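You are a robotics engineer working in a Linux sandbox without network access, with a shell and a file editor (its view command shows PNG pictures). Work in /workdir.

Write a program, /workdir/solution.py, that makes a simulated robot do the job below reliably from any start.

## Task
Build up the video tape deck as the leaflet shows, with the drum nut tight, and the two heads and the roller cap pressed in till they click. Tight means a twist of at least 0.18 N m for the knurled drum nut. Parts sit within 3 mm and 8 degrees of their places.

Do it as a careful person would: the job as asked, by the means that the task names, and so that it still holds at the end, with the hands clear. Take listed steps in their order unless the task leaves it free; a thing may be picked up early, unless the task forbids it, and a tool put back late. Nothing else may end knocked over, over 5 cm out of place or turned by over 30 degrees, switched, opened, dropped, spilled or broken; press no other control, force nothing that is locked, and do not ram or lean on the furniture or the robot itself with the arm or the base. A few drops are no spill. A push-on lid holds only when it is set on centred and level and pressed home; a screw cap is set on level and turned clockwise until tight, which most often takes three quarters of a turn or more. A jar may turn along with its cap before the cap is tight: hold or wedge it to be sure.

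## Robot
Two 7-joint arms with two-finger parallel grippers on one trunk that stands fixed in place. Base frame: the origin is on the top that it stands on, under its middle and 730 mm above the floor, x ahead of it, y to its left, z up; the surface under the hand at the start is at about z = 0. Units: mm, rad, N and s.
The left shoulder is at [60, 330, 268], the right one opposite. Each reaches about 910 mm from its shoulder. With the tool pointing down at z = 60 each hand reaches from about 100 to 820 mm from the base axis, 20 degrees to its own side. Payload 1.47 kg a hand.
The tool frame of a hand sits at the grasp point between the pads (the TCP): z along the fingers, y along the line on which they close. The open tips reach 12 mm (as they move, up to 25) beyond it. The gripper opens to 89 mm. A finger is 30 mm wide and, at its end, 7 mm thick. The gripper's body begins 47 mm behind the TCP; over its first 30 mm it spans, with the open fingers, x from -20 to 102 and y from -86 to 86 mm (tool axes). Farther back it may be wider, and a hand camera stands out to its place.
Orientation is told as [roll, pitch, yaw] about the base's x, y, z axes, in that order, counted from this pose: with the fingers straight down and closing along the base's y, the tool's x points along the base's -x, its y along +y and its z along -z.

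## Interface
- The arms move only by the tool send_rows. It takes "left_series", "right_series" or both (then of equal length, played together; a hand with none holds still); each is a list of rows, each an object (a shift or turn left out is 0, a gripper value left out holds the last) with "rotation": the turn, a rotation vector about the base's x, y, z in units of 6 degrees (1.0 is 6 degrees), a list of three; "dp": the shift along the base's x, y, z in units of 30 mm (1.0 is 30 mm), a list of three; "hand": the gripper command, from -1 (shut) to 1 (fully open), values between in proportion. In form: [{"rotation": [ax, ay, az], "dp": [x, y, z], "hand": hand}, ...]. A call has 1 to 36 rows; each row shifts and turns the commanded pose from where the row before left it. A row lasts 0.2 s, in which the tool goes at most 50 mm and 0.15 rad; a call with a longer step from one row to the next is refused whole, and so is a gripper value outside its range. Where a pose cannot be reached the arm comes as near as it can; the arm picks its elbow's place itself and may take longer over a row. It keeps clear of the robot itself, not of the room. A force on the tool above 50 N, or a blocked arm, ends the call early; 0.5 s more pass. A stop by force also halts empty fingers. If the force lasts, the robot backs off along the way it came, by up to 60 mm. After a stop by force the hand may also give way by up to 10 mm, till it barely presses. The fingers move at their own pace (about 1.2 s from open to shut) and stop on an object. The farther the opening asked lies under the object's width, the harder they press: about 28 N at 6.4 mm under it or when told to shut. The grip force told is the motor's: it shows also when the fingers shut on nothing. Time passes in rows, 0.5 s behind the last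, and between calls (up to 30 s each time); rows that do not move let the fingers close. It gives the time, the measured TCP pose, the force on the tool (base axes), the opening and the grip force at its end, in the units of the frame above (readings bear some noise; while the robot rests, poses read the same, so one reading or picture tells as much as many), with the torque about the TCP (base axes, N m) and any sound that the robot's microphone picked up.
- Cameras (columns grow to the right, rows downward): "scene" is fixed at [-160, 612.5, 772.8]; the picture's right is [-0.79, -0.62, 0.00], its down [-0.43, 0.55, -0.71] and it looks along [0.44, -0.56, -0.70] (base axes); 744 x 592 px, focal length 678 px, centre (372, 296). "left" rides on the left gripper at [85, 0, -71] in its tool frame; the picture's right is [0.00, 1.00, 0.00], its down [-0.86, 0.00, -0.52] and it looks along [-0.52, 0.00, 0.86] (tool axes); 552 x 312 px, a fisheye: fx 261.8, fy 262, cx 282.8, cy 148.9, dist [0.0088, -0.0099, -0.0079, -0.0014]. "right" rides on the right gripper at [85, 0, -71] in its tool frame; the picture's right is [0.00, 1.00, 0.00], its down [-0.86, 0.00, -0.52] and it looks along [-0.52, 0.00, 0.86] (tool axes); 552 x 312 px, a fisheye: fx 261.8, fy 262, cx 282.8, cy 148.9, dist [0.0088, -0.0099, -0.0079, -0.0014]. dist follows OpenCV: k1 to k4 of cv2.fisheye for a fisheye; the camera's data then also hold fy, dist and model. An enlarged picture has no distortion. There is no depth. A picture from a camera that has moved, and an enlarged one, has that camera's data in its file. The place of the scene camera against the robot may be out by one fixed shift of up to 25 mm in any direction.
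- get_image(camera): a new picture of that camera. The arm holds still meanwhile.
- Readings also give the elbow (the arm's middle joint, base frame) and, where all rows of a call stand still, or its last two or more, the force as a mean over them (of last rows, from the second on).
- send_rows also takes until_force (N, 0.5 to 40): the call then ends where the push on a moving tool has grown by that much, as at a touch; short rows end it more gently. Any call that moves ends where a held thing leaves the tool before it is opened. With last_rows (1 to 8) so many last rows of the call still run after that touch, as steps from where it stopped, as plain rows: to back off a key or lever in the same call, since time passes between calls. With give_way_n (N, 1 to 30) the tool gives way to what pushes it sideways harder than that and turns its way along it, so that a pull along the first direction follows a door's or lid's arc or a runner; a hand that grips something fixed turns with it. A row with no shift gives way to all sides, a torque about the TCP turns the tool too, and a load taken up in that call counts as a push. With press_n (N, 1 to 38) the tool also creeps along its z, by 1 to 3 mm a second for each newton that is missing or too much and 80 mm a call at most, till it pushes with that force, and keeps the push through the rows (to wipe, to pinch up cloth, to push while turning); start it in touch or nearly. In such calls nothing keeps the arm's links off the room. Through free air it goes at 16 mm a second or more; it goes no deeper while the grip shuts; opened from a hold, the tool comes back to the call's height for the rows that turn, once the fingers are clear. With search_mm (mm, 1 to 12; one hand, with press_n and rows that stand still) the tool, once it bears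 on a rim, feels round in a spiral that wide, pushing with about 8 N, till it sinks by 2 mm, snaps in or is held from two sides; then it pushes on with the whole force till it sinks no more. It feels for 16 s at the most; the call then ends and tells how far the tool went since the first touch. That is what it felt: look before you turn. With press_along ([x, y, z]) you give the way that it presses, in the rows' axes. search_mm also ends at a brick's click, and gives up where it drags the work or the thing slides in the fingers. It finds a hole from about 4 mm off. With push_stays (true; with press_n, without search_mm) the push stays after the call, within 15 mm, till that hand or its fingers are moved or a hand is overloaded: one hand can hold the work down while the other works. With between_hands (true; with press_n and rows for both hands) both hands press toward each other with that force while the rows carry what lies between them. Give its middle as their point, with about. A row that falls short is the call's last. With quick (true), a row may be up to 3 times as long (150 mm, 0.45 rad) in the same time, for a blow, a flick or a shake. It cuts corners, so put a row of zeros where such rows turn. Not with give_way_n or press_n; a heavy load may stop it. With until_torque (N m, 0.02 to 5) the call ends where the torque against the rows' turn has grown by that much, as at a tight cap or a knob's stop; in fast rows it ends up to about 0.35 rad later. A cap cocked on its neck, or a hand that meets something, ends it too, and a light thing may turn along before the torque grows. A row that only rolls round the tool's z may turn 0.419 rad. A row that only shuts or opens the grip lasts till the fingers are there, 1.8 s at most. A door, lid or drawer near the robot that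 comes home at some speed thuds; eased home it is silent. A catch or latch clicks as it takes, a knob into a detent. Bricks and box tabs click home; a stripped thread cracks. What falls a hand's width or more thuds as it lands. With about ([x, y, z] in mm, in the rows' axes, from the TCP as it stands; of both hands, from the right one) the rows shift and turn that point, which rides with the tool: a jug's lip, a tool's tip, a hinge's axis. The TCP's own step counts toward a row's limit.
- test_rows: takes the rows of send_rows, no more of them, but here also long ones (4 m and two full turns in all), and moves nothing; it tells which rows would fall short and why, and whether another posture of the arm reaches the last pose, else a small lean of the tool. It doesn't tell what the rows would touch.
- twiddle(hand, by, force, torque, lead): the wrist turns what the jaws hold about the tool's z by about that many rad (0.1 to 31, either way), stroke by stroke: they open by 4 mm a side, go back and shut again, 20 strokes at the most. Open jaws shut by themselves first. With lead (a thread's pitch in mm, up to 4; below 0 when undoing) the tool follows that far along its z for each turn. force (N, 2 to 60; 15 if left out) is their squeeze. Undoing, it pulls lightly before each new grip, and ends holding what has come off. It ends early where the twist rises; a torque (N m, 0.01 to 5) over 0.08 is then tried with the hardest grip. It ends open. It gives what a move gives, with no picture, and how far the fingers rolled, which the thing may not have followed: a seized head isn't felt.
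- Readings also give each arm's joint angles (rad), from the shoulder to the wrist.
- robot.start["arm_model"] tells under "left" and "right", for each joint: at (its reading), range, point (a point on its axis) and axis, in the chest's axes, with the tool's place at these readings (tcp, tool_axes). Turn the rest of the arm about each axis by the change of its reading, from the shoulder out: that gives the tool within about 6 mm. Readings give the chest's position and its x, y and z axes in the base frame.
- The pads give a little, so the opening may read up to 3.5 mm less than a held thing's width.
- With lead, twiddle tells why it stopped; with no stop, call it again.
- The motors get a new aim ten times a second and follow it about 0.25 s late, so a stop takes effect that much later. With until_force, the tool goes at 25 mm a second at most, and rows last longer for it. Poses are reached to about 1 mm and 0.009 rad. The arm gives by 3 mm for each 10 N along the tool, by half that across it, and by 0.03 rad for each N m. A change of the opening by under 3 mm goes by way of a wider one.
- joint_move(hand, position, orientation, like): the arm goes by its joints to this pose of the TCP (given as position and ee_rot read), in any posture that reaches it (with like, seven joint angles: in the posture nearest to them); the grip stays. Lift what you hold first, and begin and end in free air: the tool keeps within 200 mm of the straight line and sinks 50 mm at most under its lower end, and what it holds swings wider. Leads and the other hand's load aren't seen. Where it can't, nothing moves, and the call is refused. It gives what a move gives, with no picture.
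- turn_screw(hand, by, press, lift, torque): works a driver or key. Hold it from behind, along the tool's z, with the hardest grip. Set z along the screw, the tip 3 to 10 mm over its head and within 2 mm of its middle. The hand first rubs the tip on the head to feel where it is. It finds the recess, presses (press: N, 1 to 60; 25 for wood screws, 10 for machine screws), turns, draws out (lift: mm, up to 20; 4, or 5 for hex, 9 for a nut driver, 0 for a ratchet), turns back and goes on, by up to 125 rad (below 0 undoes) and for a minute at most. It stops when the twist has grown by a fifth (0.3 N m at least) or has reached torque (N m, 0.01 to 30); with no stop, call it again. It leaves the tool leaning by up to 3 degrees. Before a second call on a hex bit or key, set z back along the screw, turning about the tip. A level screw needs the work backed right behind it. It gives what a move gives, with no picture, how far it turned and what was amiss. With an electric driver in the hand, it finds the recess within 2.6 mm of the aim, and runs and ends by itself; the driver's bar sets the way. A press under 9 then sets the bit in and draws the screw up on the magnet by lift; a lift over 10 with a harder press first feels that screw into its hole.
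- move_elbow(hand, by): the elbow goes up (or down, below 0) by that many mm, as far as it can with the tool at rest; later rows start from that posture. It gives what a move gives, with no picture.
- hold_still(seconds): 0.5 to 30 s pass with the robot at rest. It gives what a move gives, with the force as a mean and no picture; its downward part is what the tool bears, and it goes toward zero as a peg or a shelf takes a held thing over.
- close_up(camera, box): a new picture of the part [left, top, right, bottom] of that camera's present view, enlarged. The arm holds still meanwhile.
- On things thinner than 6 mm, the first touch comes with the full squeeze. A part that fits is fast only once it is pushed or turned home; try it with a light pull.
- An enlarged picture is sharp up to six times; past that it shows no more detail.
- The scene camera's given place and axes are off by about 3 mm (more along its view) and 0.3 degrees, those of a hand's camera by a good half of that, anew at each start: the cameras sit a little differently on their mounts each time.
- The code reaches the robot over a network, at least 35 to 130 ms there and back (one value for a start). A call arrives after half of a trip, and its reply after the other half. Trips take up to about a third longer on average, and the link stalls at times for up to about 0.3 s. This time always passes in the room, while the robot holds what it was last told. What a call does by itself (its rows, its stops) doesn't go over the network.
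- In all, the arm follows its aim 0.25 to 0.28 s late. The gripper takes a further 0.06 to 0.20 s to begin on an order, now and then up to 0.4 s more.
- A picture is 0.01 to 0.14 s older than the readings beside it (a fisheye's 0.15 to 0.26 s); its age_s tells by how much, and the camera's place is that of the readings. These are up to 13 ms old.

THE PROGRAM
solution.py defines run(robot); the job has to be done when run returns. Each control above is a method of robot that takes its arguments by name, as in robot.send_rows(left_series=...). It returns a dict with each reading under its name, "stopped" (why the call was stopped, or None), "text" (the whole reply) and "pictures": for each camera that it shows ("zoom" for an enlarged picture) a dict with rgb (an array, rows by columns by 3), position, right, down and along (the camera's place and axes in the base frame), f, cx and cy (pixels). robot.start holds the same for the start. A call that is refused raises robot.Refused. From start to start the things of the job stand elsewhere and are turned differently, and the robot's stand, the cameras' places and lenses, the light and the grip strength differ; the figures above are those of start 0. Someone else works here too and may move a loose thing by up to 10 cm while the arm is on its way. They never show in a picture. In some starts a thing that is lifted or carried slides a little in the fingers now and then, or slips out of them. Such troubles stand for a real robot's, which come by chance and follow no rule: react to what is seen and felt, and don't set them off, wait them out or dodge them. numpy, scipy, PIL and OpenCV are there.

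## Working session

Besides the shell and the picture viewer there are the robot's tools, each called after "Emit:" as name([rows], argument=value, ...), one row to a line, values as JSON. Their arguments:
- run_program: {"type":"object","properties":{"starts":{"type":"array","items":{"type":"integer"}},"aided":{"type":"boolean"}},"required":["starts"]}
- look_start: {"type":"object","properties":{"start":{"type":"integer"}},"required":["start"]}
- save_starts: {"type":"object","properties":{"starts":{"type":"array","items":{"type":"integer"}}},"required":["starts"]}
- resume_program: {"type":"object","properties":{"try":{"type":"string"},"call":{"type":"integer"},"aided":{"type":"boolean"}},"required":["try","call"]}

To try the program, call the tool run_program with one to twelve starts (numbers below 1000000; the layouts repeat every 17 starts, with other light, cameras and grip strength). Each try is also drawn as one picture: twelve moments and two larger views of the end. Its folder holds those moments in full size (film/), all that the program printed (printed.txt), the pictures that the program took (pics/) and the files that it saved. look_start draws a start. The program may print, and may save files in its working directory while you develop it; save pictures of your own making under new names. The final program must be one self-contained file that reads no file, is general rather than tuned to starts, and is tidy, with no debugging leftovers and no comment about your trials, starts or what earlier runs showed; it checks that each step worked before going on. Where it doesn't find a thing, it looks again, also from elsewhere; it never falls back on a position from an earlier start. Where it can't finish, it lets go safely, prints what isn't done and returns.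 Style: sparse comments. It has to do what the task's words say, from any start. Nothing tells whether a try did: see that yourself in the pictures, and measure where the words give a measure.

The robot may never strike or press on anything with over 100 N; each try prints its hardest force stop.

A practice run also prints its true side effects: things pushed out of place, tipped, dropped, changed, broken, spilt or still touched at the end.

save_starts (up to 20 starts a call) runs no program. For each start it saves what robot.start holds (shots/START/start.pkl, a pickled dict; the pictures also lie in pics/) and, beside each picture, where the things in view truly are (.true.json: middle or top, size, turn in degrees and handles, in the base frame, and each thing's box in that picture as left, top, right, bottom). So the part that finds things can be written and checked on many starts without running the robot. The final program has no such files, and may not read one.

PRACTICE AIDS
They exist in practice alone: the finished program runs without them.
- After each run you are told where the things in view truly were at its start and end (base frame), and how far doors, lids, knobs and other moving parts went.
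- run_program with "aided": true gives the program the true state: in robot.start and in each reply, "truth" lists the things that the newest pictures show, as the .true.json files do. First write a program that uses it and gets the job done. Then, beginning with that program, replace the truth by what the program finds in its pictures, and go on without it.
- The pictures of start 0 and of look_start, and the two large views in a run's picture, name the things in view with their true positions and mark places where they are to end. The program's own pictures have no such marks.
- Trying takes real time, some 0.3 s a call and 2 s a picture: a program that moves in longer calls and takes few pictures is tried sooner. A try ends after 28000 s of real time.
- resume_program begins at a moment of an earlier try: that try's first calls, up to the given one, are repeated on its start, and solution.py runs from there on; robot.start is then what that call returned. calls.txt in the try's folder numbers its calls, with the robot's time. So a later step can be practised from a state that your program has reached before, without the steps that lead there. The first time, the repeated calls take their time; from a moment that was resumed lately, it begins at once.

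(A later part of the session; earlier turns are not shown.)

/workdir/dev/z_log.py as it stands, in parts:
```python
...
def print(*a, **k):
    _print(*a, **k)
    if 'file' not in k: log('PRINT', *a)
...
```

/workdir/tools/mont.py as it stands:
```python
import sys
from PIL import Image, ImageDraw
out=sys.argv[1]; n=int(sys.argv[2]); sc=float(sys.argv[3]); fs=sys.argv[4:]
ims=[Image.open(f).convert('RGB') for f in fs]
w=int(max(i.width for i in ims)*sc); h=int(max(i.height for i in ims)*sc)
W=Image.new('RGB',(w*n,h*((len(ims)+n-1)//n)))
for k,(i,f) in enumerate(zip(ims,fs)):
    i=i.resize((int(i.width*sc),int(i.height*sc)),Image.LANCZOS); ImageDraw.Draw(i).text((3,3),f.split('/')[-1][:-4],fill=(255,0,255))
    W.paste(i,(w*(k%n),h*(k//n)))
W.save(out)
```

```bash
cd /workdir; cat src/i_grasp.py src/e_hand.py
```

```text
# ---------------------------------------------------------------- planning a grip

PAD_HALF = 15.
WIDE, NARROW = 14., 7.
NUT_STROKES = 2., 1.


class Hold:
    """A way to grip a part: the tool's pose in the part's axes, the width between the fingers, and a cost."""

    def __init__(self, part, T, width, pitch, cost):
        self.T, self.width, self.pitch, self.cost = T, width, pitch, cost
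        self.depth = tip_reach(width) - apply(inverse(T), part.shape.points)[:, 2].min()


def holds(part, over_end):
    """Ways to grip the part from its top end, or from its bottom end; best first."""
    half, (low, high), end = part.half, part.zone, np.eye(4)
    floors, contact = [(low, 0), (low + 3, .4)], (low - 3, high)
    if low > 4 and part.radius < 2 * half.max():
        floors, contact = floors + [(3, .6)], (0, high)
    if over_end:
        end, floors, contact = part.flip, [(3, 0), (6, .4)], (0, part.height)
        if part.round:
            radius, z0, z1 = part.shape.rounds[part.shape.rounds[:, 2].argmax(), 2:]
            half, contact = (radius, radius), (part.height - z1, part.height - z0)
    found = []
    for side in range(1 if part.round else 2):
        width, across = 2 * half[1 - side], 0 if part.round else half[side] - 2
        touch = np.array([(x, 0, z) for x in (-across, 0, across) for z in np.linspace(*contact, 40)])
        for pitch in np.arange(-90, 91, 15) * DEG:
            R = rot_y(pitch) @ DOWN
            for offset in (0, -5, 5, -10, 10):
                for floor, cost in floors:
                    tip = np.array([offset, 0, floor + PAD_HALF * abs(np.sin(pitch))])
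                    on_pad = (touch - tip) @ R
                    on_pad = touch[(abs(on_pad[:, 0]) < PAD_HALF - 2) & (on_pad[:, 2] < 0) & (on_pad[:, 2] > -35)]
                    length = np.ptp(on_pad[:, 2]) if len(on_pad) else 0
                    if length > 4.5:
                        T = end @ pose(R=rot_z(side * np.pi / 2)) @ pose(tip - tip_reach(width) * R[:, 2], R)
                        found.append(Hold(part, T, width, pitch, cost + abs(offset) / 8 + max(11 - length, 0) / 3))
    return sorted(found, key=lambda hold: hold.cost)


def pinches(part):
    """Ways to pinch the part from above, across any level direction, just as it lies."""
    axis, found = part.T[:3, 2 if part.round else abs(part.T[2, :3]).argmin()], []
    for yaw in np.arctan2(axis[1], axis[0]) + np.arange(0, 360, 30) * DEG:
        points = apply(part.T, part.shape.points) @ rot_z(yaw)
        across = points[:, 1]
        sides = points[across < across.min() + .1], points[across > across.max() - .1]
        low, high = np.max([side.min(0) for side in sides], 0), np.min([side.max(0) for side in sides], 0)
        width, skew = np.ptp(across), np.hypot(*np.maximum(low - high, 0)[::2])
        touch = pose(R=rot_z(yaw)) @ pose([*(low + high)[:2] / 2, high[2]])
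        for pitch, offset, depth in product(np.arange(-44, 45, 22) * DEG, (0, -9, 9), (4, 7, 12)):
            T = inverse(part.T) @ touch @ pose(R=rot_y(pitch) @ DOWN) @ pose((offset, 0, depth - tip_reach(width)))
            found.append(Hold(part, T, width, pitch, 1 + 10 * skew / width + abs(offset) / 8 + max(8 - depth, 0) / 2))
    return found


class Reach:
    """The ways for a hand to come, with a hold, to a part at one of several poses."""

    def __init__(self, hand, part, hold, poses, costs, solids, sweep=0., leeway=0.):
        self.hand, self.part, self.hold, self.solids, self.sweep, self.leeway = hand, part, hold, solids, sweep, leeway
        self.poses, self.grips = poses, poses @ hold.T
        self.open = hand_balls(hold.width + WIDE)
        self.bulk = self.open[self.open[:, 3] > 12]
        tilt = np.arccos(np.clip(-self.grips[:, 2, 2], -1, 1))
        self.costs = np.where(tilt < 80 * DEG, costs + (tilt / (40 * DEG)) ** 2, np.inf)
        self.openings = np.zeros(len(poses))
        live = np.isfinite(self.costs)
        self.costs[live] += crowding(hand_gap(solids, self.bulk, self.grips[live]))
        live = np.isfinite(self.costs)
        wide, narrow = self.finger_cost(live, WIDE), self.finger_cost(live, NARROW) + 1
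        self.costs[live] += np.minimum(wide, narrow)
        self.openings[live] = hold.width + np.where(wide < narrow, WIDE, NARROW)

    def finger_cost(self, which, extra):
        balls = np.vstack([hand_balls(self.hold.width), hand_balls(self.hold.width + extra)])
        gap = np.min([hand_gap(self.solids, balls[balls[:, 3] < 12], self.grips[which] @ pose((0, 0, -back)))
                      for back in (0, self.hold.depth / 2, self.hold.depth)], 0)
        return np.where(gap > .8 - self.leeway, np.maximum(2.5 - gap, 0) + np.maximum(10 - gap, 0) / 10, np.inf)

    def options(self, loaded, toll):
        """Options for Hand.travel; a loaded hand comes straight down, an empty one along its fingers."""
        if loaded:
            balls = np.vstack([self.open, np.r_[self.part.middle(inverse(self.hold.T)), self.part.bulk]])
            paths = [[raised(grip, balls), grip] for grip in self.grips]
        else:
            paths = [[raised(before(grip, self.hold), self.open), before(grip, self.hold), grip] for grip in self.grips]
        if self.sweep:
            paths = [path + [rolled(path[-1], -self.sweep)] for path in paths]
        return self.hand.options(np.array(paths), self.costs, self.solids, self.bulk, toll)


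def before(grip, hold):
    """The tool's pose with the fingertips a little short of the part."""
    return grip @ pose((0, 0, -hold.depth - 10))


def rolled(T, angle):
    return pose(T[:3, 3], rot_z(angle) @ T[:3, :3])


def twins(part, finely):
    """The poses that the part has to all appearances."""
    T, spins = part.T, part.spins
    if part.round and lean(T) > .02:
        T = pose(T[:3, 3], rot_z(np.arctan2(T[1, 2], T[0, 2])) @ rot_y(lean(T)))
    if part.round and finely:
        spins = np.concatenate([spins @ pose(R=rot_z(a * DEG)) for a in (0, 3.75, 7.5, 11.25)])
    return np.concatenate([T @ spins] + [T @ part.flip @ spins] * part.two_ended)


def free_places(cell, part, near, turns):
    """Poses, and their costs, in which the part could be set down on the table, turned in one of these ways."""
    points = np.array([(x, y, BOARD_TOP + 45) for x in range(170, 540, 20) for y in range(-380, 381, 20)], float)
    solids = cell.obstacles(part)
    solids.add_box((-135, -100, 0), (135, 100, 60), cell.room.deck)
    for other in cell.parts:
        if other is not part and other.T is not None and not other.fitted:
            solids.add_cylinder(*other.middle()[:2], other.bulk, 60)
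    costs = np.linalg.norm(points - near, axis=1) / 400 + np.hypot(points[:, 0] - 380, abs(points[:, 1]) - 270) / 120
    usable = np.flatnonzero(solids.distance(points) > max(part.bulk + 15, 40))
    chosen = []
    for k in usable[np.argsort(costs[usable])]:
        levels = cell.room.levels(points[k], part.bulk + 10)
        if len(chosen) < 8 and len(levels) == 1 and all(np.hypot(*(points[k] - p)[:2]) > 70 for p, _ in chosen):
            chosen.append((np.r_[points[k, :2], levels], costs[k]))
    poses = [part.resting(point, rot_z(a * DEG) @ R) for point, _ in chosen for a in range(0, 360, 30) for R in turns]
    return np.array(poses).reshape(-1, 4, 4), np.repeat([cost for _, cost in chosen], 12 * len(turns))


def errands(part):
    """What a grip can be for, with a cost: the seat, standing the part up, laying it down, or only moving it."""
    if part.screws and part.offered:
        return [('turn', 0)]
    tilt = min(lean(part.T), np.pi - lean(part.T)) if part.two_ended else lean(part.T)
    detour = 4 + 3 * part.moves
    return ([('seat', 0)] * int(tilt < 55 * DEG) + [('stand' if tilt < 115 * DEG else 'lay', detour)]
            + [('move', 2 * detour + 7)] * int(tilt > 10 * DEG))


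def goals_for(cell, part, errand):
    """Poses and costs for the end of an errand with the part."""
    if errand == 'seat':
        return cell.room.deck @ part.seat @ part.spins, 0
    if errand in ('back', 'turn'):
        return part.T[None], 0
    turns = {'stand': [np.eye(3)], 'move': [part.T[:3, :3]],
             'lay': [rot_y(s * np.pi / 2) @ rot_z(a * np.pi / 2) for s in (-1, 1) for a in range(1 if part.round else 2)]}[errand]
    poses, costs = free_places(cell, part, part.middle(), turns)
    if errand == 'move':
        costs = costs + 4 * abs(poses[:, 1, 2] + np.sign(poses[:, 1, 3]) * np.hypot(poses[:, 0, 2], poses[:, 1, 2])) / 2
    return poses, costs


def doubts(hand, part, grips):
    """A cost for each of these tool poses that grows with every failed grip like it."""
    cost = np.zeros(len(grips))
    for by, T in part.failed_grips:
        angle = np.arccos(np.clip(((grips[:, :3, :3] * T[:3, :3]).sum((1, 2)) - 1) / 2, -1, 1))
        cost += 4 * (by is hand) * (np.linalg.norm(grips[:, :3, 3] - T[:3, 3], axis=1) < 30) * np.exp(-(angle / .7) ** 2)
    return cost


def paired_options(take, give):
    """Options for taking the part, each costed together with the best way of putting it down from there."""
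    taking = take.options(False, take.hand.toll())
    if not taking or not give:
        return taking
    giving = give.options(True, effort(taking[0][2], True))
    if not giving:
        return []
    if giving[0][0] + effort(taking[0][2], True)(giving[0][2]) > give.costs.min() + 3:
        easiest = give.options(True, lambda q: 0) or giving
        taking, giving = taking + take.options(False, effort(easiest[0][2], True)), giving + easiest
    costs, _, postures = (np.array(column) for column in zip(*giving))
    return [(cost + (costs + effort(q, True)(postures)).min(), k, q) for cost, k, q in taking]


def plan_grip(cell, hand, part, errand):
    """The cost of the best hold with which the hand can run the errand, its Reach for the part, and the options."""
    solids, candidates = cell.obstacles(part), holds(part, errand == 'lay')
    if errand in ('seat', 'turn'):
        candidates = [hold for hold in candidates if abs(hold.pitch) < 35 * DEG and not (part.screws and hold.T[0, 3])]
    candidates = list(product(candidates, [twins(part, cell.play < 1)]))
    if errand == 'move':
        candidates += product(pinches(part), [part.T[None]])
    goals, costs = goals_for(cell, part, errand)
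    sweep = NUT_STROKES[-1] * part.screws
    ranked = []
    for hold, poses in candidates if len(goals) else ():
        take = Reach(hand, part, hold, poses, doubts(hand, part, poses @ hold.T), solids, sweep * (errand == 'turn'))
        if np.isfinite(take.costs).any():
            give = errand not in ('move', 'turn') and Reach(hand, part, hold, goals, costs, solids, sweep * (errand == 'seat'))
            cost = hold.cost + 4 * abs(hold.pitch) * (errand in ('seat', 'turn'))
            ranked.append((cost + take.costs.min() + (give and give.costs.min()), cost, take, give))
    best, tried = (np.inf, None, []), []
    for least, cost, take, give in sorted(ranked, key=lambda entry: entry[0]):
        if best[0] <= least + 3.5:
            break
        tried.append(take.hold.T[:3, :3].round(2).tolist())
        options = paired_options(take, give) if tried.count(tried[-1]) < 3 else []
        if options:
            best = min(best, (cost + with_toll(options, hand.toll())[0][0], take, options), key=lambda plan: plan[0])
    return best
# ---------------------------------------------------------------- moving a hand

SAFE_HEIGHT = 92.


def viewer(target, distance, azimuth, elevation):
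    """The tool pose from which the camera sees target, along this direction, a little above its own axis."""
    flat = np.array([np.cos(azimuth), np.sin(azimuth), 0])
    ahead = flat * np.cos(elevation) - UP * np.sin(elevation)
    right = np.cross(flat, UP)
    R = np.c_[right, np.cross(ahead, right), ahead] @ turn([-8 * DEG, 0, 0])
    return pose(target - distance * ahead, R) @ inverse(CAMERA_ON_TOOL)


def must_pass(stopped):
    if stopped:
        raise Trouble(stopped.split(';')[0])


class Hand:
    """One arm with its gripper and camera."""

    def __init__(self, cell, side):
        self.cell, self.side = cell, side
        self.arm = Arm(side, cell.reading)
        self.lens = cell.reading['pictures'][side]
        self.mount, self.calibrated, self.mat = np.eye(4), False, None
        self.part, self.held, self.hold = None, None, None
        self.other, self.parked = None, False
        self.aim = self.tool

    def read(self, name):
        return np.array(self.cell.reading[f'{self.side}_{name}'], float)

    @property
    def q(self):
        return self.read('joint angles')

    @property
    def width(self):
        return float(self.read('width'))

    @property
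    def tool(self):
        return pose(self.read('position'), Rotation.from_euler('xyz', self.read('ee_rot')).as_matrix() @ DOWN)

    def balls(self):
        load = [np.r_[self.part.middle(self.held), self.part.bulk]] if self.part else []
        return np.vstack([hand_balls(self.width), *load])

    def space(self, solids, balls):
        centres, radii, _ = self.other.arm.balls(self.other.q, self.other.balls())
        other = centres[0][radii > 12], radii[radii > 12]
        return Space(self.arm, balls, solids, other, 380 if self.part else 540, self.cell.play)

    def send(self, rows, goal=None, **options):
        """Sends rows that lead to goal. The arm stops a little off its aim each time, so the aim is kept track of."""
        reply = self.cell.command('send_rows', **{self.side + '_series': rows}, **options)
        goal, tool = self.aim if goal is None else goal, self.tool
        miss = tool[:3, 3] - goal[:3, 3]
        if reply['stopped'] or 'press_n' in options:
            way = UP if 'press_n' in options else unit(goal[:3, 3] - self.aim[:3, 3])
            goal = shifted(goal, way * (miss @ way))
            miss = tool[:3, 3] - goal[:3, 3]
        turned_off = np.linalg.norm(turn_vector(goal[:3, :3].T @ tool[:3, :3])) > .012
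        self.aim = tool if turned_off or np.linalg.norm(miss) > 2.5 else shifted(goal, miss / 6)
        return reply

    def grip(self, width):
        return self.send([{'hand': float(np.clip(width / 44.5 - 1, -1, 1))}, {}])

    def press(self, force, rows=6):
        """Presses straight down, and tells whether something clicked."""
        reply = self.send([{}] * rows, press_n=force, press_along=[0, 0, -1])
        return any(word in str(reply.get('heard')) for word in ('snap', 'click'))

    def glide(self, goal, step=20., sweep=.08, **options):
        """Moves the tool straight to goal, step mm and sweep rad to a row, and tells why it stopped short, if it did."""
        while True:
            shift, twist = goal[:3, 3] - self.aim[:3, 3], turn_vector(goal[:3, :3] @ self.aim[:3, :3].T)
            count = int(max(np.linalg.norm(shift) / step, np.linalg.norm(twist) / sweep)) + 1
            row = {'dp': (shift / count / 30).tolist(), 'rotation': (twist / count / (6 * DEG)).tolist()}
            share, before = min(36 / count, 1), self.tool
            stopped = self.send([row] * min(count, 36), nudge(self.aim, np.r_[shift, twist] * share), **options)['stopped']
            if stopped or count <= 36 or np.allclose(before, self.tool, atol=.3):
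                return stopped

    def creep(self, goal):
        """Moves to goal near things, and gives up at a touch."""
        for _ in range(2):
            must_pass(self.glide(goal, 5, .04, until_force=5))
            if np.linalg.norm((self.tool - goal)[:3, 3]) < 3.5 and np.linalg.norm((self.tool - goal)[:3, :3]) < .06:
                return
        raise Trouble('the hand does not get to its place')

    def rise(self, above=SAFE_HEIGHT):
        """Lifts the hand straight up into free air."""
        goal = raised(self.aim, self.balls(), above)
        if goal[2, 3] > self.aim[2, 3] + 3:
            must_pass(self.glide(goal, 5, until_force=12))

    def settle(self, goal, within=.5):
        """Brings the tool to goal, trying until it has come to rest close to it."""
        for attempt in range(10):
            must_pass(self.glide(goal, 8))
            miss = self.tool[:3, 3] - goal[:3, 3]
            if np.linalg.norm(miss * [1, 1, .4]) < within + .04 * attempt:
                return
        if np.linalg.norm(miss) > 2.5:
            raise Trouble('the hand does not get to its place')

    def options(self, paths, costs, solids, balls, toll):
        """(cost, path number, posture at its first pose) for straight paths that the arm can follow, best first.
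        The toll for getting into a posture counts for the choice, but isn't part of the cost."""
        order, found = np.argsort(costs)[:min(np.isfinite(costs).sum(), 160)], []
        for first in range(0, len(order), 32):
            if not found or with_toll(found, toll)[0][0] > costs[order[first]] + 2:
                found += self.options_among(order[first:first + 32], paths, costs, self.space(solids, balls), toll)
        return sorted(found, key=lambda option: option[0] + toll(option[2]))

    def options_among(self, chosen, paths, costs, space, toll):
        q, index = self.arm.postures(paths[chosen, -1], 40)
        index = chosen[index]
        cost = costs[index] + toll(q) + self.arm.strain(q)
        keep = np.argsort(cost)[:900]
        gap = space.clearance(q[keep])
        order = np.argsort(cost[keep] + crowding(gap))[:min(60, (gap > 3).sum())]
        q, index, gap = q[keep][order], index[keep][order], gap[order]
        strain = self.arm.strain(q)
        for leg in range(paths.shape[1] - 2, -1, -1):
            if len(q):
                trail, miss = self.arm.follow(q, paths[index, leg], 5)
                gap = np.where(miss < .5, np.minimum(gap, space.clearance(trail[:, :5]).min(1)), -1)
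                strain = np.maximum(strain, self.arm.strain(trail).max(1))
                q = trail[:, -1]
        cost = costs[index] + strain + crowding(gap)
        return [(cost[k], index[k], q[k]) for k in np.flatnonzero(np.isfinite(cost))]

    def toll(self):
        return effort(self.q, self.part is not None)

    def travel(self, options):
        """Takes the arm through free air to the best of the options that it can get to; gives its path number."""
        space = self.space(self.cell.room.solids(SAFE_HEIGHT), self.balls())
        options = with_toll([o for o in options if space.clearance(o[2]) > 1], self.toll())
        near = [o for o in options[:12] if o[0] < options[0][0] + 1]
        tries = [(o, 0) for o in near] + [(o, 60) for o in near[:4]] + [(o, 500) for o in options[:2] + options[4::6][:10]]
        for seed, ((_, index, goal), rounds) in enumerate(tries):
            path = space.route(self.q, goal, rounds, seed)
            self.parked &= not path
            if path and all(self.swing(q) for q in path):
                return index
        raise Trouble(f'the {self.side} arm finds no free way')

    def swing(self, q, cuts=3):
        """Moves the joints to q; a move that the robot refuses, as it would swing a load too far, is cut in two."""
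        T = self.arm.tool(q)
        try:
            reply = self.cell.command('joint_move', hand=self.side, position=T[:3, 3].tolist(), like=q.tolist(),
                                      orientation=Rotation.from_matrix(T[:3, :3] @ DOWN).as_euler('xyz').tolist())
        except self.cell.robot.Refused:
            return cuts > 0 and self.swing((self.q + q) / 2, cuts - 1) and self.swing(q, cuts - 1)
        self.aim = self.tool if reply['stopped'] else pose(self.tool[:3, 3], T[:3, :3])
        must_pass(reply['stopped'])
        return abs(self.q - q).max() < .3

    def free_options(self, poses, costs=None):
        solids, balls, poses = self.cell.room.solids(SAFE_HEIGHT), self.balls(), np.array(poses)
        costs = np.zeros(len(poses)) if costs is None else np.array(costs, float)
        return self.options(poses[:, None], costs + crowding(hand_gap(solids, balls, poses)), solids, balls, self.toll())

    def park_options(self):
        side = np.sign(self.arm.shoulder[1])
        return self.free_options([pose((x, side * y, 520), rot_z(a * DEG) @ DOWN)
                                  for x, y in ((230, 380), (300, 350)) for a in range(0, 360, 45)])

    def look(self, target, size):
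        """An enlarged picture, about size mm across, around target."""
        self.cell.rest()
        v = apply(inverse(self.tool @ CAMERA_ON_TOOL), target)
        lens, aside = self.lens, np.hypot(v[0], v[1]) + 1e-9
        frame = np.array(np.shape(lens['rgb'])[1::-1], float)
        half = np.clip(np.arctan2(size / 2, np.linalg.norm(v)) * lens['f'], 30, frame[1] / 2)
        middle = np.array([lens['cx'], lens['cy']]) + lens['f'] * np.arctan2(aside, v[2]) * v[:2] / aside
        middle = np.clip(middle, half, frame - half)
        reply = self.cell.robot.close_up(camera=self.side, box=np.r_[middle - half, middle + half].tolist())
        return View(reply['pictures']['zoom'], self.tool, self.width, self.mount, self.links(self.q), self.mat)

    def links(self, q):
        """Centres and radii of the balls that cover this arm, at q, and the other arm with its hand."""
        centres, radii, link = self.arm.balls(q, self.balls())
        theirs, their_radii, _ = self.other.arm.balls(self.other.q, self.other.balls())
        return np.vstack([centres[0][link < 6], theirs[0]]), np.r_[radii[link < 6], their_radii]

    def view_options(self, target, size, choices, solids):
        """Options for seeing target from these (distance, azimuth, elevation, cost), with the arms out of the way."""
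        poses = np.array([viewer(target, *choice[:3]) for choice in choices])
        eyes = (poses @ CAMERA_ON_TOOL)[:, :3, 3]
        rays = target + unit(eyes - target)[:, None] * np.arange(25, 200, 8)[:, None]
        costs = np.array([choice[3] for choice in choices]) + np.maximum(15 - solids.distance(rays).min(1), 0) / 4
        field = np.vstack([target + circle(size * share, count) for share, count in ((.1, 3), (.3, 8), (.5, 12))])
        return [(cost + 12 * behind_balls(eyes[k], field, *self.links(q)).mean(), k, q)
                for cost, k, q in self.free_options(poses, costs)]


def effort(start, loaded):
    """The cost of getting from the posture start to another; with a load, the wrist should not have to swing over."""
    def toll(q):
        change = abs(q - start)
        return (.35 if loaded else .25) * np.linalg.norm(change, axis=-1) + (change[..., 4] > 2) * (8 if loaded else .6)
    return toll


def with_toll(options, toll):
    return sorted([(cost + toll(q), k, q) for cost, k, q in options], key=lambda option: option[0])


def raised(T, balls, above=SAFE_HEIGHT):
    """T, lifted if need be until the balls are in free air."""
    return shifted(T, UP * max(above + 12 - (apply(T, balls[:, :3])[:, 2] - balls[:, 3]).min(), 0))


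def hand_gap(solids, balls, poses):
    """The least gap between the solids and the balls of a hand at each of these poses."""
    centres = balls[:, :3] @ poses[:, :3, :3].transpose(0, 2, 1) + poses[:, None, :3, 3]
    return (solids.distance(centres) - balls[:, 3]).min(1)


def crowding(gap):
    return np.where(gap > 3, np.maximum(35 - gap, 0) ** 2 / 400, np.inf)
```

```bash
cd /workdir; cat dev/z_log.py; cat tools/data.py; grep -n "clutch" runs/023_start134/log.txt | head -40
```

```text
import json, sys, time as _time, traceback
np.set_printoptions(precision=2, suppress=True, linewidth=220)
_LOG, _JM = open('log.txt', 'w'), open('jm.txt', 'w')
def log(*a):
    print(*a, file=_LOG, flush=True)
class Logged:
    def __init__(s, robot):
        s.r, s.start, s.Refused, s.n, s.k, s.last, s.truth = robot, robot.start, robot.Refused, 0, 0, robot.start, {}
        s.take(robot.start)
    def take(s, r):
        for name in {t['name'] for t in r.get('truth') or []}:
            new = [t for t in r['truth'] if t['name'] == name]
            old = [t for t in s.truth.get(name, []) if 'guide' in name and len(new) < 2 and np.linalg.norm(np.subtract(t['centre'], new[0]['centre'])) > 5]
            s.truth[name] = (new + old[:1])
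    def jm(s, name, k, r):
        if name == 'joint_move':
            h = k['hand']; o = 'left' if h == 'right' else 'right'
            print(json.dumps(dict(n=s.n, hand=h, q=s.last[h + '_joint angles'], other=s.last[o + '_joint angles'], like=k['like'], w=s.last[h + '_width'], g=s.last[h + '_finger_force'], got=r and r[h + '_joint angles'], dt=r and r['time'] - s.last['time'])), file=_JM, flush=True)
    def __getattr__(s, name):
        def call(**k):
            s.n += 1
            brief = {a: (len(v) if 'series' in a else np.round(v, 2).tolist() if isinstance(v, (list, float)) else v) for a, v in k.items() if a not in ('like', 'orientation', 'box')}
            try: r = getattr(s.r, name)(**k)
            except s.Refused as e:
                s.n -= 1; log('   REFUSED', name, brief, e); s.jm(name, k, None); raise
            s.jm(name, k, r)
            s.take(r)
            if name in ('close_up', 'get_image'):
                p = dict(list(r['pictures'].values())[0]); f = 'p%03d' % s.k; s.k += 1
                cv2.imwrite(f + '.png', p.pop('rgb')[:, :, ::-1], [cv2.IMWRITE_PNG_COMPRESSION, 1])
                T = {h: pose(s.last[h + '_position'], Rotation.from_euler('xyz', s.last[h + '_ee_rot']).as_matrix() @ DOWN) for h in ('left', 'right')}
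                p.update(q={h: s.last[h + '_joint angles'] for h in T}, cam=k['camera'], left=T['left'], right_=T['right'], lw=s.last['left_width'], rw=s.last['right_width'], truth=r.get('truth'), call=s.n, note=getattr(s, 'note', None) if 'note' in s.__dict__ else None)
                json.dump({a: (v.tolist() if isinstance(v, np.ndarray) else v) for a, v in p.items()}, open(f + '.json', 'w'))
                log('  #%d %s %s' % (s.n, f, k['camera']))
            else:
                s.last = r; h = k.get('hand') or ('left' if 'left_series' in k else 'right' if 'right_series' in k else None)
                extra = [l for l in r['text'].split('\n') if not l.startswith(('left_', 'right_', 'time:', 'chest', 'head pan', 'hardest')) and 'joints allow' not in l and l.strip()]
                if h: log('  #%d %.0fs %s %s -> %s F%s M%s w%.1f g%.0f %s' % (s.n, r['time'], name, ' '.join('%s=%s' % x for x in brief.items()), r[h + '_position'], r[h + '_force'], r[h + '_ft_torque'], r[h + '_width'], r[h + '_finger_force'], ' | '.join(extra)))
                elif extra: log('  #%d' % s.n, ' | '.join(extra))
            return r
        return call
TRUE_NAMES = {'sound head': 'silver sound head', 'erase head': 'red erase head', 'lower drum': 'dull lower drum', 'head drum': 'green-topped head drum', 'drum nut': 'knurled drum nut', 'pinch roller': 'rubber pinch roller', 'roller cap': 'yellow roller cap', 'guide roller': 'white guide roller', 'small gear': 'small blue gear', 'large gear': 'large white gear', 'clutch wheel': 'orange clutch wheel', 'black reel': 'black reel table', 'grey reel': 'grey reel table'}

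def rel(A, B, short=False):
    D = inverse(A) @ B
    if short:
        return np.r_[(B[:3, 3] - A[:3, 3])[[0, 2]], turn_vector(B[:3, :3] @ A[:3, :3].T)[1] / DEG].round(1).tolist()
    return np.r_[D[:3, 3], turn_vector(D[:3, :3]) / DEG].round(2).tolist()
_run, _print = run, print
def print(*a, **k):
    _print(*a, **k)
    if 'file' not in k: log('PRINT', *a)
def _trace(cls, name):
    f = getattr(cls, name)
    def g(self, *a, **k):
        log('>>', name, *[x.name for x in a if isinstance(x, Part)])
        self.robot.note = name + ' ' + ''.join(x.name for x in a if isinstance(x, Part))
        return f(self, *a, **k)
    setattr(cls, name, g)
for _n in 'survey search calibrate find_deck inspect take place set_down confirm back_off screw press_on check_deck finish'.split(): _trace(Job, _n)
_pin = pin_down
def pin_down(part, views, *a):
    r = _pin(part, views, *a); log('   pin', len(views), a[-1], part.middle(r[0]), 'lean %.0f share %.2f edges %.2f' % (lean(r[0]) / DEG, r[1], r[2])); return r
_plan = plan_grip
def plan_grip(cell, hand, part, errand):
    t0 = _time.process_time(); r = _plan(cell, hand, part, errand)
    log('   plan', hand.side, errand, r[1] and ('%.1f' % r[0], 'pitch %.0f' % (r[1].hold.pitch / DEG), r[1].hold.T[:3, 3], r[1].hold.width), '%.0fs' % (_time.process_time() - t0)); return r
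def run(robot):
    t0 = _time.time(); robot = Logged(robot)
    try: _run(robot)
    except Exception: print(traceback.format_exc()[-500:])
    import resource; print('%d calls %d pics %.0f s real, %.0f s sim, %.0f cpu, %d MB' % (robot.n, robot.k, _time.time() - t0, robot.last['time'], _time.process_time(), resource.getrusage(0).ru_maxrss >> 10))
exec(open('/workdir/tools/lib.py').read())
RUNS={int(d.split('start')[1])-17:d for d in glob.glob(W+'runs/01[12]_start*')}
del RUNS[3]
def notes(d): return [(f[:-5],json.load(open(f))['note']) for f in sorted(glob.glob(d+'/p*.json'))]
def truths(d):
    out={}
    for f in sorted(glob.glob(d+'/p*.json')):
        for t in json.load(open(f))['truth'] or []:
            k=t['name']
            if 'guide' in k:
                k=next((n for n in (k,k+'2') if n not in out or np.linalg.norm(np.subtract(out[n]['centre'],t['centre']))<5),k)
            out[k]=t
    return out
if os.path.exists(W+'out/gt.pkl'): GT=pickle.load(open(W+'out/gt.pkl','rb'))
def gview(k,f):
    c=json.load(open(f+'.json'))['cam']; return loadv(f,GT[k]['mounts'][c],GT[k].get('ref',{}).get(c))
796:>> inspect clutch wheel
807:>> take clutch wheel
819:PRINT clutch wheel: it is not between the fingers
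822:>> search clutch wheel
828:>> inspect clutch wheel
836:>> take clutch wheel
844:PRINT clutch wheel: the fingers did not get hold of it
848:>> inspect clutch wheel
856:>> take clutch wheel
864:PRINT clutch wheel: the fingers did not get hold of it
868:>> inspect clutch wheel
878:>> take clutch wheel
887:PRINT clutch wheel: the fingers did not get hold of it
891:>> inspect clutch wheel
899:>> take clutch wheel
908:PRINT clutch wheel: the fingers did not get hold of it
912:>> inspect clutch wheel
923:>> take clutch wheel
932:PRINT clutch wheel: the fingers did not get hold of it
938:>> inspect clutch wheel
946:>> take clutch wheel
955:PRINT clutch wheel: the fingers did not get hold of it
959:>> inspect clutch wheel
970:>> take clutch wheel
979:PRINT clutch wheel: the fingers did not get hold of it
984:>> inspect clutch wheel
995:>> take clutch wheel
1005:PRINT clutch wheel: the fingers did not get hold of it
1011:>> inspect clutch wheel
1022:>> take clutch wheel
1031:PRINT clutch wheel: the fingers did not get hold of it
1037:>> inspect clutch wheel
1048:>> take clutch wheel
1056:PRINT clutch wheel: the fingers did not get hold of it
1060:>> inspect clutch wheel
1071:>> take clutch wheel
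1080:PRINT clutch wheel: the fingers did not get hold of it
1086:>> inspect clutch wheel
1097:>> take clutch wheel
1106:PRINT clutch wheel: the fingers did not get hold of it
```

```bash
cd /workdir; sed -n 790,890p runs/023_start134/log.txt | cut -c1-230; cat tools/lib.py
```

```text
   push 7 height 0.4 False
  #673 1358s send_rows right_series=2 -> [176.9, 99.5, 72.7] F[-0.9, 0.3, 0.2] M[0.0, -0.03, 0.03] w29.9 g0 
  #674 1362s send_rows right_series=12 until_force=12 -> [177.6, 99.7, 127.1] F[-1.0, 0.4, 0.0] M[-0.04, -0.01, 0.0] w29.9 g0 
>> confirm large gear
  #676 p096 right
   seat [0.07, -0.13, 1.24, 0.9, 0.7, -0.0] share 0.68 edges 0.97
>> inspect clutch wheel
  #677 1366s joint_move hand=right position=[409.62, 80.53, 235.02] -> [409.4, 80.4, 235.2] F[-0.1, 0.3, -0.6] M[-0.01, 0.0, 0.0] w29.9 g0 
  #678 1368s joint_move hand=right position=[268.8, -222.64, 146.71] -> [269.0, -222.9, 147.0] F[0.0, 0.6, 0.2] M[-0.01, 0.01, -0.01] w29.9 g0 
  #680 p097 right
   pin 1 1 [ 226.24 -186.5    15.38] lean 27 share 0.83 edges 0.78
  #681 1374s joint_move hand=right position=[482.25, 132.55, 348.6] -> [482.0, 132.8, 348.1] F[-0.5, 0.4, 0.5] M[0.03, -0.01, -0.03] w29.9 g0 
  #682 1377s joint_move hand=right position=[434.58, 125.17, 230.21] -> [434.0, 125.3, 229.7] F[-0.1, 0.5, -0.7] M[0.0, -0.01, -0.01] w29.9 g0 
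  #683 1378s joint_move hand=right position=[310.19, -41.07, 137.28] -> [309.9, -41.4, 137.7] F[0.2, -0.9, 0.3] M[-0.01, -0.01, -0.02] w29.9 g0 
  #685 p098 right
   pin 2 1 [ 226.52 -186.69   17.85] lean 27 share 0.73 edges 0.70
   plan right seat ('4.1', 'pitch 0', array([ 0.,  0., 36.]), np.float64(15.4)) 2s
>> take clutch wheel
  #686 1384s send_rows right_series=2 -> [310.2, -41.2, 137.5] F[-0.5, 0.0, 0.1] M[0.03, 0.0, 0.0] w29.9 g0 
  #687 1387s joint_move hand=right position=[367.97, 293.47, 282.45] -> [368.3, 293.6, 282.4] F[0.5, -0.4, 0.1] M[0.0, -0.02, 0.03] w29.9 g0 
  #688 1390s joint_move hand=right position=[481.17, 96.29, 198.22] -> [481.3, 96.1, 198.0] F[-0.2, -0.4, 0.6] M[0.0, 0.0, 0.0] w29.9 g0 
  #689 1392s joint_move hand=right position=[292.72, -180.36, 204.37] -> [292.8, -180.4, 204.6] F[-0.3, -0.7, 1.1] M[0.01, -0.01, -0.02] w29.9 g0 
  #690 1393s joint_move hand=right position=[224.12, -166.4, 134.37] -> [223.6, -166.3, 134.7] F[1.0, 0.2, -0.4] M[0.01, 0.04, -0.02] w29.9 g0 
  #691 1396s send_rows right_series=16 until_force=5 -> [224.3, -165.9, 58.0] F[0.5, -1.1, 0.8] M[0.0, -0.02, -0.03] w29.9 g0 
  #693 p099 right
  #694 1399s send_rows right_series=1 -> [224.4, -166.0, 58.3] F[0.6, -0.2, 0.5] M[-0.03, 0.02, -0.01] w29.9 g0 
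  #695 1400s send_rows right_series=4 until_force=5 -> [225.1, -175.0, 40.1] F[-0.5, 0.3, 0.1] M[-0.01, -0.03, -0.01] w29.9 g0 
  #696 1402s send_rows right_series=2 -> [225.1, -174.9, 40.2] F[-0.4, 1.4, -0.1] M[0.0, -0.01, -0.03] w14.2 g28 
  #697 1407s send_rows right_series=22 until_force=12 -> [225.2, -174.7, 148.9] F[0.4, 0.0, -0.1] M[-0.01, -0.01, -0.03] w0.0 g16 heard: thud
PRINT clutch wheel: it is not between the fingers
>> back_off
  #699 1410s send_rows right_series=2 -> [225.3, -174.6, 148.7] F[0.6, -0.4, 0.3] M[0.01, -0.01, -0.02] w10.1 g0 
>> search clutch wheel
  #700 1413s joint_move hand=right position=[366.14, 163.68, 319.9] -> [366.6, 163.7, 320.3] F[-0.3, -0.2, -0.9] M[0.0, 0.01, 0.03] w10.1 g0 
  #701 1415s joint_move hand=right position=[225.2, -79.42, 311.31] -> [225.3, -78.6, 312.0] F[-1.0, -1.0, -0.3] M[0.0, 0.0, -0.01] w10.1 g0 
  #703 p100 right
  #704 1418s joint_move hand=right position=[225.2, -103.71, 313.84] -> [224.8, -103.0, 314.3] F[0.0, -0.6, 0.1] M[-0.03, 0.01, -0.05] w10.1 g0 
  #706 p101 right
>> inspect clutch wheel
  #707 1424s joint_move hand=right position=[241.88, -96.8, 150.2] -> [241.3, -96.3, 150.5] F[0.6, -1.2, 1.7] M[0.0, 0.02, -0.02] w10.1 g0 
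  #709 p102 right
   pin 1 1 [ 252.37 -150.68   19.17] lean 40 share 0.71 edges 0.46
  #710 1430s joint_move hand=right position=[336.34, -5.26, 141.06] -> [336.8, -5.0, 141.2] F[0.1, -0.4, 0.1] M[0.01, 0.01, -0.03] w10.1 g0 
  #712 p103 right
   pin 2 1 [ 251.97 -150.53   20.06] lean 42 share 0.70 edges 0.45
   plan right seat ('4.6', 'pitch 0', array([ 0.,  0., 36.]), np.float64(15.4)) 2s
>> take clutch wheel
  #713 1436s send_rows right_series=2 -> [336.8, -5.0, 141.2] F[0.9, -1.2, 0.8] M[0.02, -0.01, -0.03] w28.8 g0 
  #714 1438s joint_move hand=right position=[282.16, -147.81, 138.4] -> [281.9, -148.2, 138.6] F[-0.5, 0.3, -0.4] M[0.01, 0.0, 0.01] w28.8 g0 
  #715 1442s send_rows right_series=18 until_force=5 -> [282.8, -147.7, 53.7] F[0.2, -0.5, 0.5] M[0.01, 0.0, 0.01] w28.8 g0 
  #717 p104 right
  #718 1444s send_rows right_series=1 -> [282.6, -147.5, 53.9] F[0.2, 0.5, 0.9] M[0.03, -0.02, -0.02] w28.8 g0 
  #719 1446s send_rows right_series=4 until_force=5 -> [269.3, -148.1, 39.2] F[0.0, 0.0, -0.3] M[-0.03, -0.02, -0.01] w28.8 g0 
  #720 1447s send_rows right_series=2 -> [269.3, -148.2, 39.6] F[0.0, 0.7, 0.4] M[-0.02, -0.02, 0.02] w0.0 g22 
PRINT clutch wheel: the fingers did not get hold of it
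>> back_off
  #722 1451s send_rows right_series=2 -> [269.6, -148.5, 39.6] F[0.3, 0.4, -0.1] M[0.01, -0.03, -0.04] w9.9 g0 
  #723 1455s send_rows right_series=19 until_force=12 -> [269.3, -148.8, 133.5] F[1.3, -0.1, 0.5] M[-0.01, 0.0, -0.01] w9.9 g0 
>> inspect clutch wheel
  #724 1458s joint_move hand=right position=[242.53, -96.42, 149.67] -> [243.2, -96.5, 149.6] F[0.1, -0.7, 0.0] M[0.0, -0.01, -0.02] w9.9 g0 
  #726 p105 right
   pin 1 1 [ 252.34 -150.49   19.31] lean 40 share 0.71 edges 0.45
  #727 1463s joint_move hand=right position=[336.3, -5.07, 141.2] -> [336.8, -5.5, 141.7] F[0.2, 0.3, 0.3] M[0.01, 0.01, 0.04] w9.9 g0 
  #729 p106 right
   pin 2 1 [ 252.44 -150.53   20.87] lean 41 share 0.69 edges 0.44
   plan right seat ('5.0', 'pitch 0', array([ 0.,  0., 36.]), np.float64(15.4)) 2s
>> take clutch wheel
  #730 1469s send_rows right_series=2 -> [336.8, -5.5, 141.6] F[0.2, -1.0, -0.2] M[0.02, 0.0, 0.03] w28.7 g0 
  #731 1474s joint_move hand=right position=[281.62, -148.6, 136.01] -> [281.5, -148.8, 135.8] F[-0.6, -0.3, 0.2] M[-0.02, -0.02, 0.0] w28.7 g0 
  #732 1478s send_rows right_series=17 until_force=5 -> [282.1, -148.5, 55.6] F[0.6, 0.0, -0.2] M[0.02, 0.05, 0.0] w28.7 g0 
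  #734 p107 right
  #735 1481s send_rows right_series=1 -> [282.0, -148.8, 55.3] F[0.3, 0.0, 0.2] M[0.04, 0.03, -0.01] w28.7 g0 
  #736 1482s send_rows right_series=4 until_force=5 -> [268.7, -150.0, 40.5] F[-0.2, 0.4, 0.1] M[0.04, 0.0, 0.0] w28.7 g0 
  #737 1484s send_rows right_series=2 -> [268.9, -149.9, 40.4] F[-0.1, -0.9, -0.1] M[-0.01, 0.03, -0.01] w0.0 g23 
PRINT clutch wheel: the fingers did not get hold of it
>> back_off
  #739 1487s send_rows right_series=2 -> [268.9, -150.0, 40.4] F[0.1, -0.2, 0.0] M[-0.02, 0.01, -0.03] w10.0 g0 
  #740 1491s send_rows right_series=18 until_force=12 -> [269.3, -150.1, 131.5] F[0.2, -0.8, -0.2] M[-0.02, -0.01, -0.02] w10.0 g0 
>> inspect clutch wheel
  #741 1493s joint_move hand=right position=[333.37, -178.14, 201.15] -> [333.4, -178.7, 200.8] F[-0.4, -0.5, -0.4] M[0.0, 0.0, 0.02] w10.0 g0 
  #742 1496s joint_move hand=right position=[363.57, -195.76, 220.04] -> [363.4, -196.5, 219.2] F[-0.2, 0.2, -0.1] M[0.01, 0.02, -0.01] w10.0 g0 
  #743 1497s joint_move hand=right position=[294.28, -185.81, 150.04] -> [294.3, -185.9, 150.2] F[0.1, -0.3, -1.1] M[0.02, 0.02, 0.01] w10.0 g0 
  #745 p108 right
   pin 1 1 [ 251.88 -150.22   18.73] lean 42 share 0.71 edges 0.48
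  #746 1507s joint_move hand=right position=[335.84, -4.8, 140.62] -> [335.9, -4.8, 140.5] F[0.3, -0.1, -0.3] M[0.0, -0.02, -0.01] w10.0 g0 
  #748 p109 right
   pin 2 1 [ 251.91 -150.43   20.42] lean 42 share 0.70 edges 0.46
   plan right seat ('6.4', 'pitch 0', array([ 0.,  0., 36.]), np.float64(15.4)) 2s
>> take clutch wheel
  #749 1512s send_rows right_series=2 -> [336.0, -5.0, 140.5] F[-0.1, 0.1, 0.0] M[0.0, 0.0, 0.01] w28.7 g0 
  #750 1515s joint_move hand=right position=[345.6, -73.73, 302.68] -> [345.6, -74.2, 302.5] F[0.2, 0.6, 0.2] M[0.02, -0.04, -0.02] w28.7 g0 
  #751 1517s joint_move hand=right position=[282.22, -148.07, 137.68] -> [282.7, -148.4, 137.4] F[-0.7, 0.2, 0.0] M[0.02, 0.01, -0.03] w28.7 g0 
  #752 1521s send_rows right_series=17 until_force=5 -> [282.5, -148.1, 54.1] F[0.2, 0.1, 0.5] M[0.0, -0.01, 0.0] w28.7 g0 
  #754 p110 right
  #755 1524s send_rows right_series=1 -> [281.5, -146.9, 55.1] F[0.0, 0.1, 0.7] M[0.04, 0.03, 0.01] w28.7 g0 
  #756 1525s send_rows right_series=4 until_force=5 -> [268.7, -149.1, 40.4] F[-0.3, 0.4, 0.7] M[0.01, 0.03, -0.03] w28.7 g0 
  #757 1526s send_rows right_series=2 -> [268.7, -149.1, 40.4] F[1.0, 0.0, -0.3] M[0.0, 0.02, 0.01] w0.2 g23 
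PRINT clutch wheel: the fingers did not get hold of it
>> back_off
  #759 1530s send_rows right_series=2 -> [268.7, -149.1, 40.4] F[-1.0, 0.7, -0.6] M[-0.03, 0.02, 0.03] w10.0 g0 
  #760 1534s send_rows right_series=19 until_force=12 -> [269.4, -148.1, 132.5] F[-0.4, 0.5, -0.4] M[0.02, 0.01, -0.01] w10.0 g0 
import sys,json,glob,os,time
W='/workdir/'
for _f in sorted(glob.glob(W+'src/[a-h]_*.py')): exec(compile(open(_f).read(),_f,'exec'))
np.set_printoptions(precision=2,suppress=True,linewidth=200)
import pickle
START=pickle.load(open(W+'shots/0/start.pkl','rb')); ARMS={s:Arm(s,START) for s in ('left','right')}
def loadv(f,mount=np.eye(4),mat=None):
    f=f[:-4] if f.endswith('.png') else f[:-5] if f.endswith('.json') else f
    p=json.load(open(f+'.json')); p['rgb']=cv2.imread(f+'.png')[:,:,::-1].copy()
    arms=(np.zeros((0,3)),np.zeros(0))
    if 'q' in p:
        B=[ARMS[s].balls(p['q'][s],hand_balls(89)) for s in ARMS]; K=[b[2]<(6 if s==p['cam'] else 7) for b,s in zip(B,ARMS)]
        arms=(np.vstack([b[0][0][k] for b,k in zip(B,K)]),np.concatenate([b[1][k] for b,k in zip(B,K)]))
    h=p['cam']; v=View(p,np.array(p['left' if h=='left' else 'right_']),p['lw' if h=='left' else 'rw'],mount,arms,mat); v.p=p; v.name=f; return v
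def overlay(v,items,scale=1,crop=None):
    im=cv2.resize(v.rgb,None,fx=scale,fy=scale,interpolation=cv2.INTER_CUBIC)
    for sh,T in items:
        P,_=v.edges(sh,T)
        for u in (v.project(apply(T,P))+.5)*scale-.5: cv2.circle(im,(int(u[0]*16),int(u[1]*16)),10,(255,0,255),-1,cv2.LINE_AA,4)
    if crop is not None:
        X,size=crop; u=(v.project(np.array(X))+.5)*scale; h=size/2/v.pixel_size(np.array(X))*scale
        im=cv2.getRectSubPix(im,(int(2*h),int(2*h)),tuple(map(float,u)))
    return im
def save(ims,n,f=W+'out/m.png',size=None,labels=None):
    if size: ims=[cv2.resize(i,(size,size*i.shape[0]//i.shape[1]),interpolation=cv2.INTER_AREA) for i in ims]
    h=max(i.shape[0] for i in ims); w=max(i.shape[1] for i in ims); M=np.zeros((h*((len(ims)+n-1)//n),w*n,3),np.uint8)
    for k,i in enumerate(ims):
        i=np.ascontiguousarray(i)
        if labels: cv2.putText(i,str(labels[k]),(2,11),0,.38,(255,255,0),1,cv2.LINE_AA)
        M[h*(k//n):h*(k//n)+i.shape[0],w*(k%n):w*(k%n)+i.shape[1]]=i
    cv2.imwrite(f,M[:,:,::-1])
```

```bash
cd /workdir; D=runs/023_start134; python3 tools/mont.py out/m134.png 3 0.6 $D/p102.png $D/p103.png $D/p104.png $D/p105.png $D/p106.png $D/p107.png; python3 -c "
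from PIL import Image; print(Image.open('out/m134.png').size)"
```

```text
(993, 662)
```

View /workdir/out/m134.png

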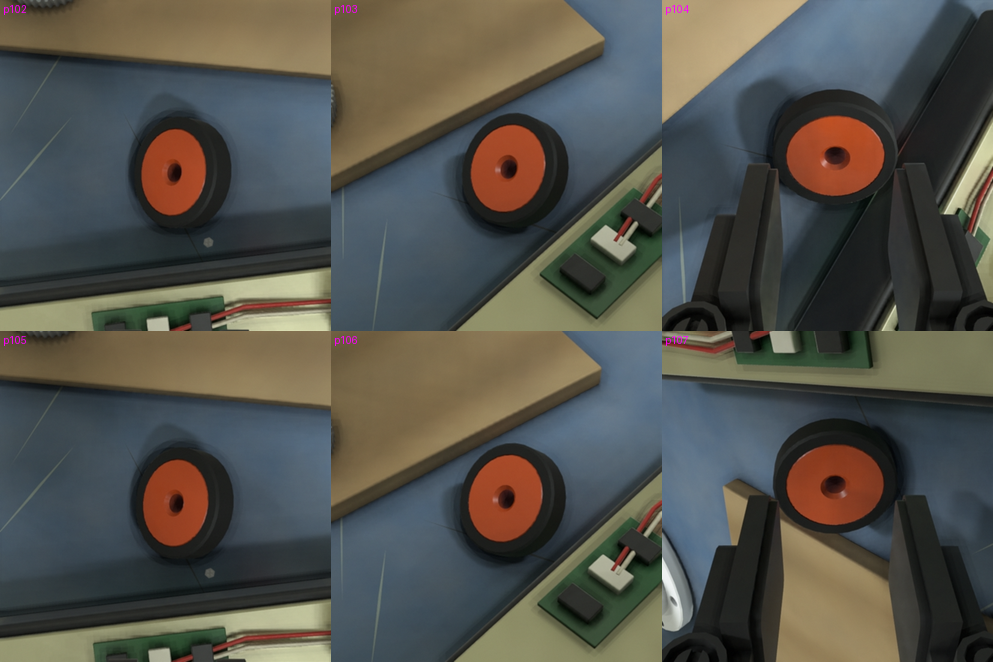

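```bash
cd /workdir; cat dev/z_fault.py; cat tools/build.sh tools/lg.sh; ls dev tools
```

```text
_check, _confirm, _seen = Job.check_grip, Job.confirm, set()
def check_grip(self):
    if sys._getframe(1).f_code.co_name == 'grip_anew':
        self.n_anew = getattr(self, 'n_anew', 0) + 1
        if self.n_anew == 4: raise Trouble('TEST fault in screw')
    _check(self)
def confirm(self, part, done):
    if id(part) not in _seen:
        _seen.add(id(part)); raise Trouble('TEST fault in confirm')
    return _confirm(self, part, done)
Job.check_grip, Job.confirm = check_grip, confirm
#!/bin/bash
# build.sh files... : sources + given dev files -> solution.py
cd /workdir; cat src/*.py "$@" > solution.py; python3 -m py_compile solution.py
#!/bin/bash
# lg.sh run [from [to]] : compact log
sed -n "/${2:-.}/,/${3:-@@@}/p" /workdir/runs/$1*/log.txt | grep -v "^  #[0-9]* p[0-9]" | sed 's/the force on the tool changed by as much as was asked.*got/FORCE/; s/send_rows //; s/_series//; s/np.float64//g; s/position=\[[^]]*\]//; s/\([0-9]\.[0-9][0-9]\)[0-9]\{4,\}/\1/g; s/  */ /g; s/, / /g' | cut -c1-${W:-330}
dev:
base0.py
dev_explore.py
kin0.py
x_cell0.py
y_body.py
y_data.py
y_exp1.py
y_exp2.py
y_exp3.py
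z_fault.py
z_log.py
z_probe.py

tools:
armov.py
around.sh
build.sh
caps.py
col.py
crops.py
data.py
deck0.py
deck1.py
deck2.py
fake.py
geo.py
gt.py
heads1.py
lg.sh
lib.py
mont.py
mos.py
par.sh
parts1.py
sub.py
surveys.py
t_box.py
t_close.py
t_one.py
t_park.py
t_plan.py
t_room.py
t_slides.py
t_slides2.py
t_starts.py
t_surv.py
tab.py
```

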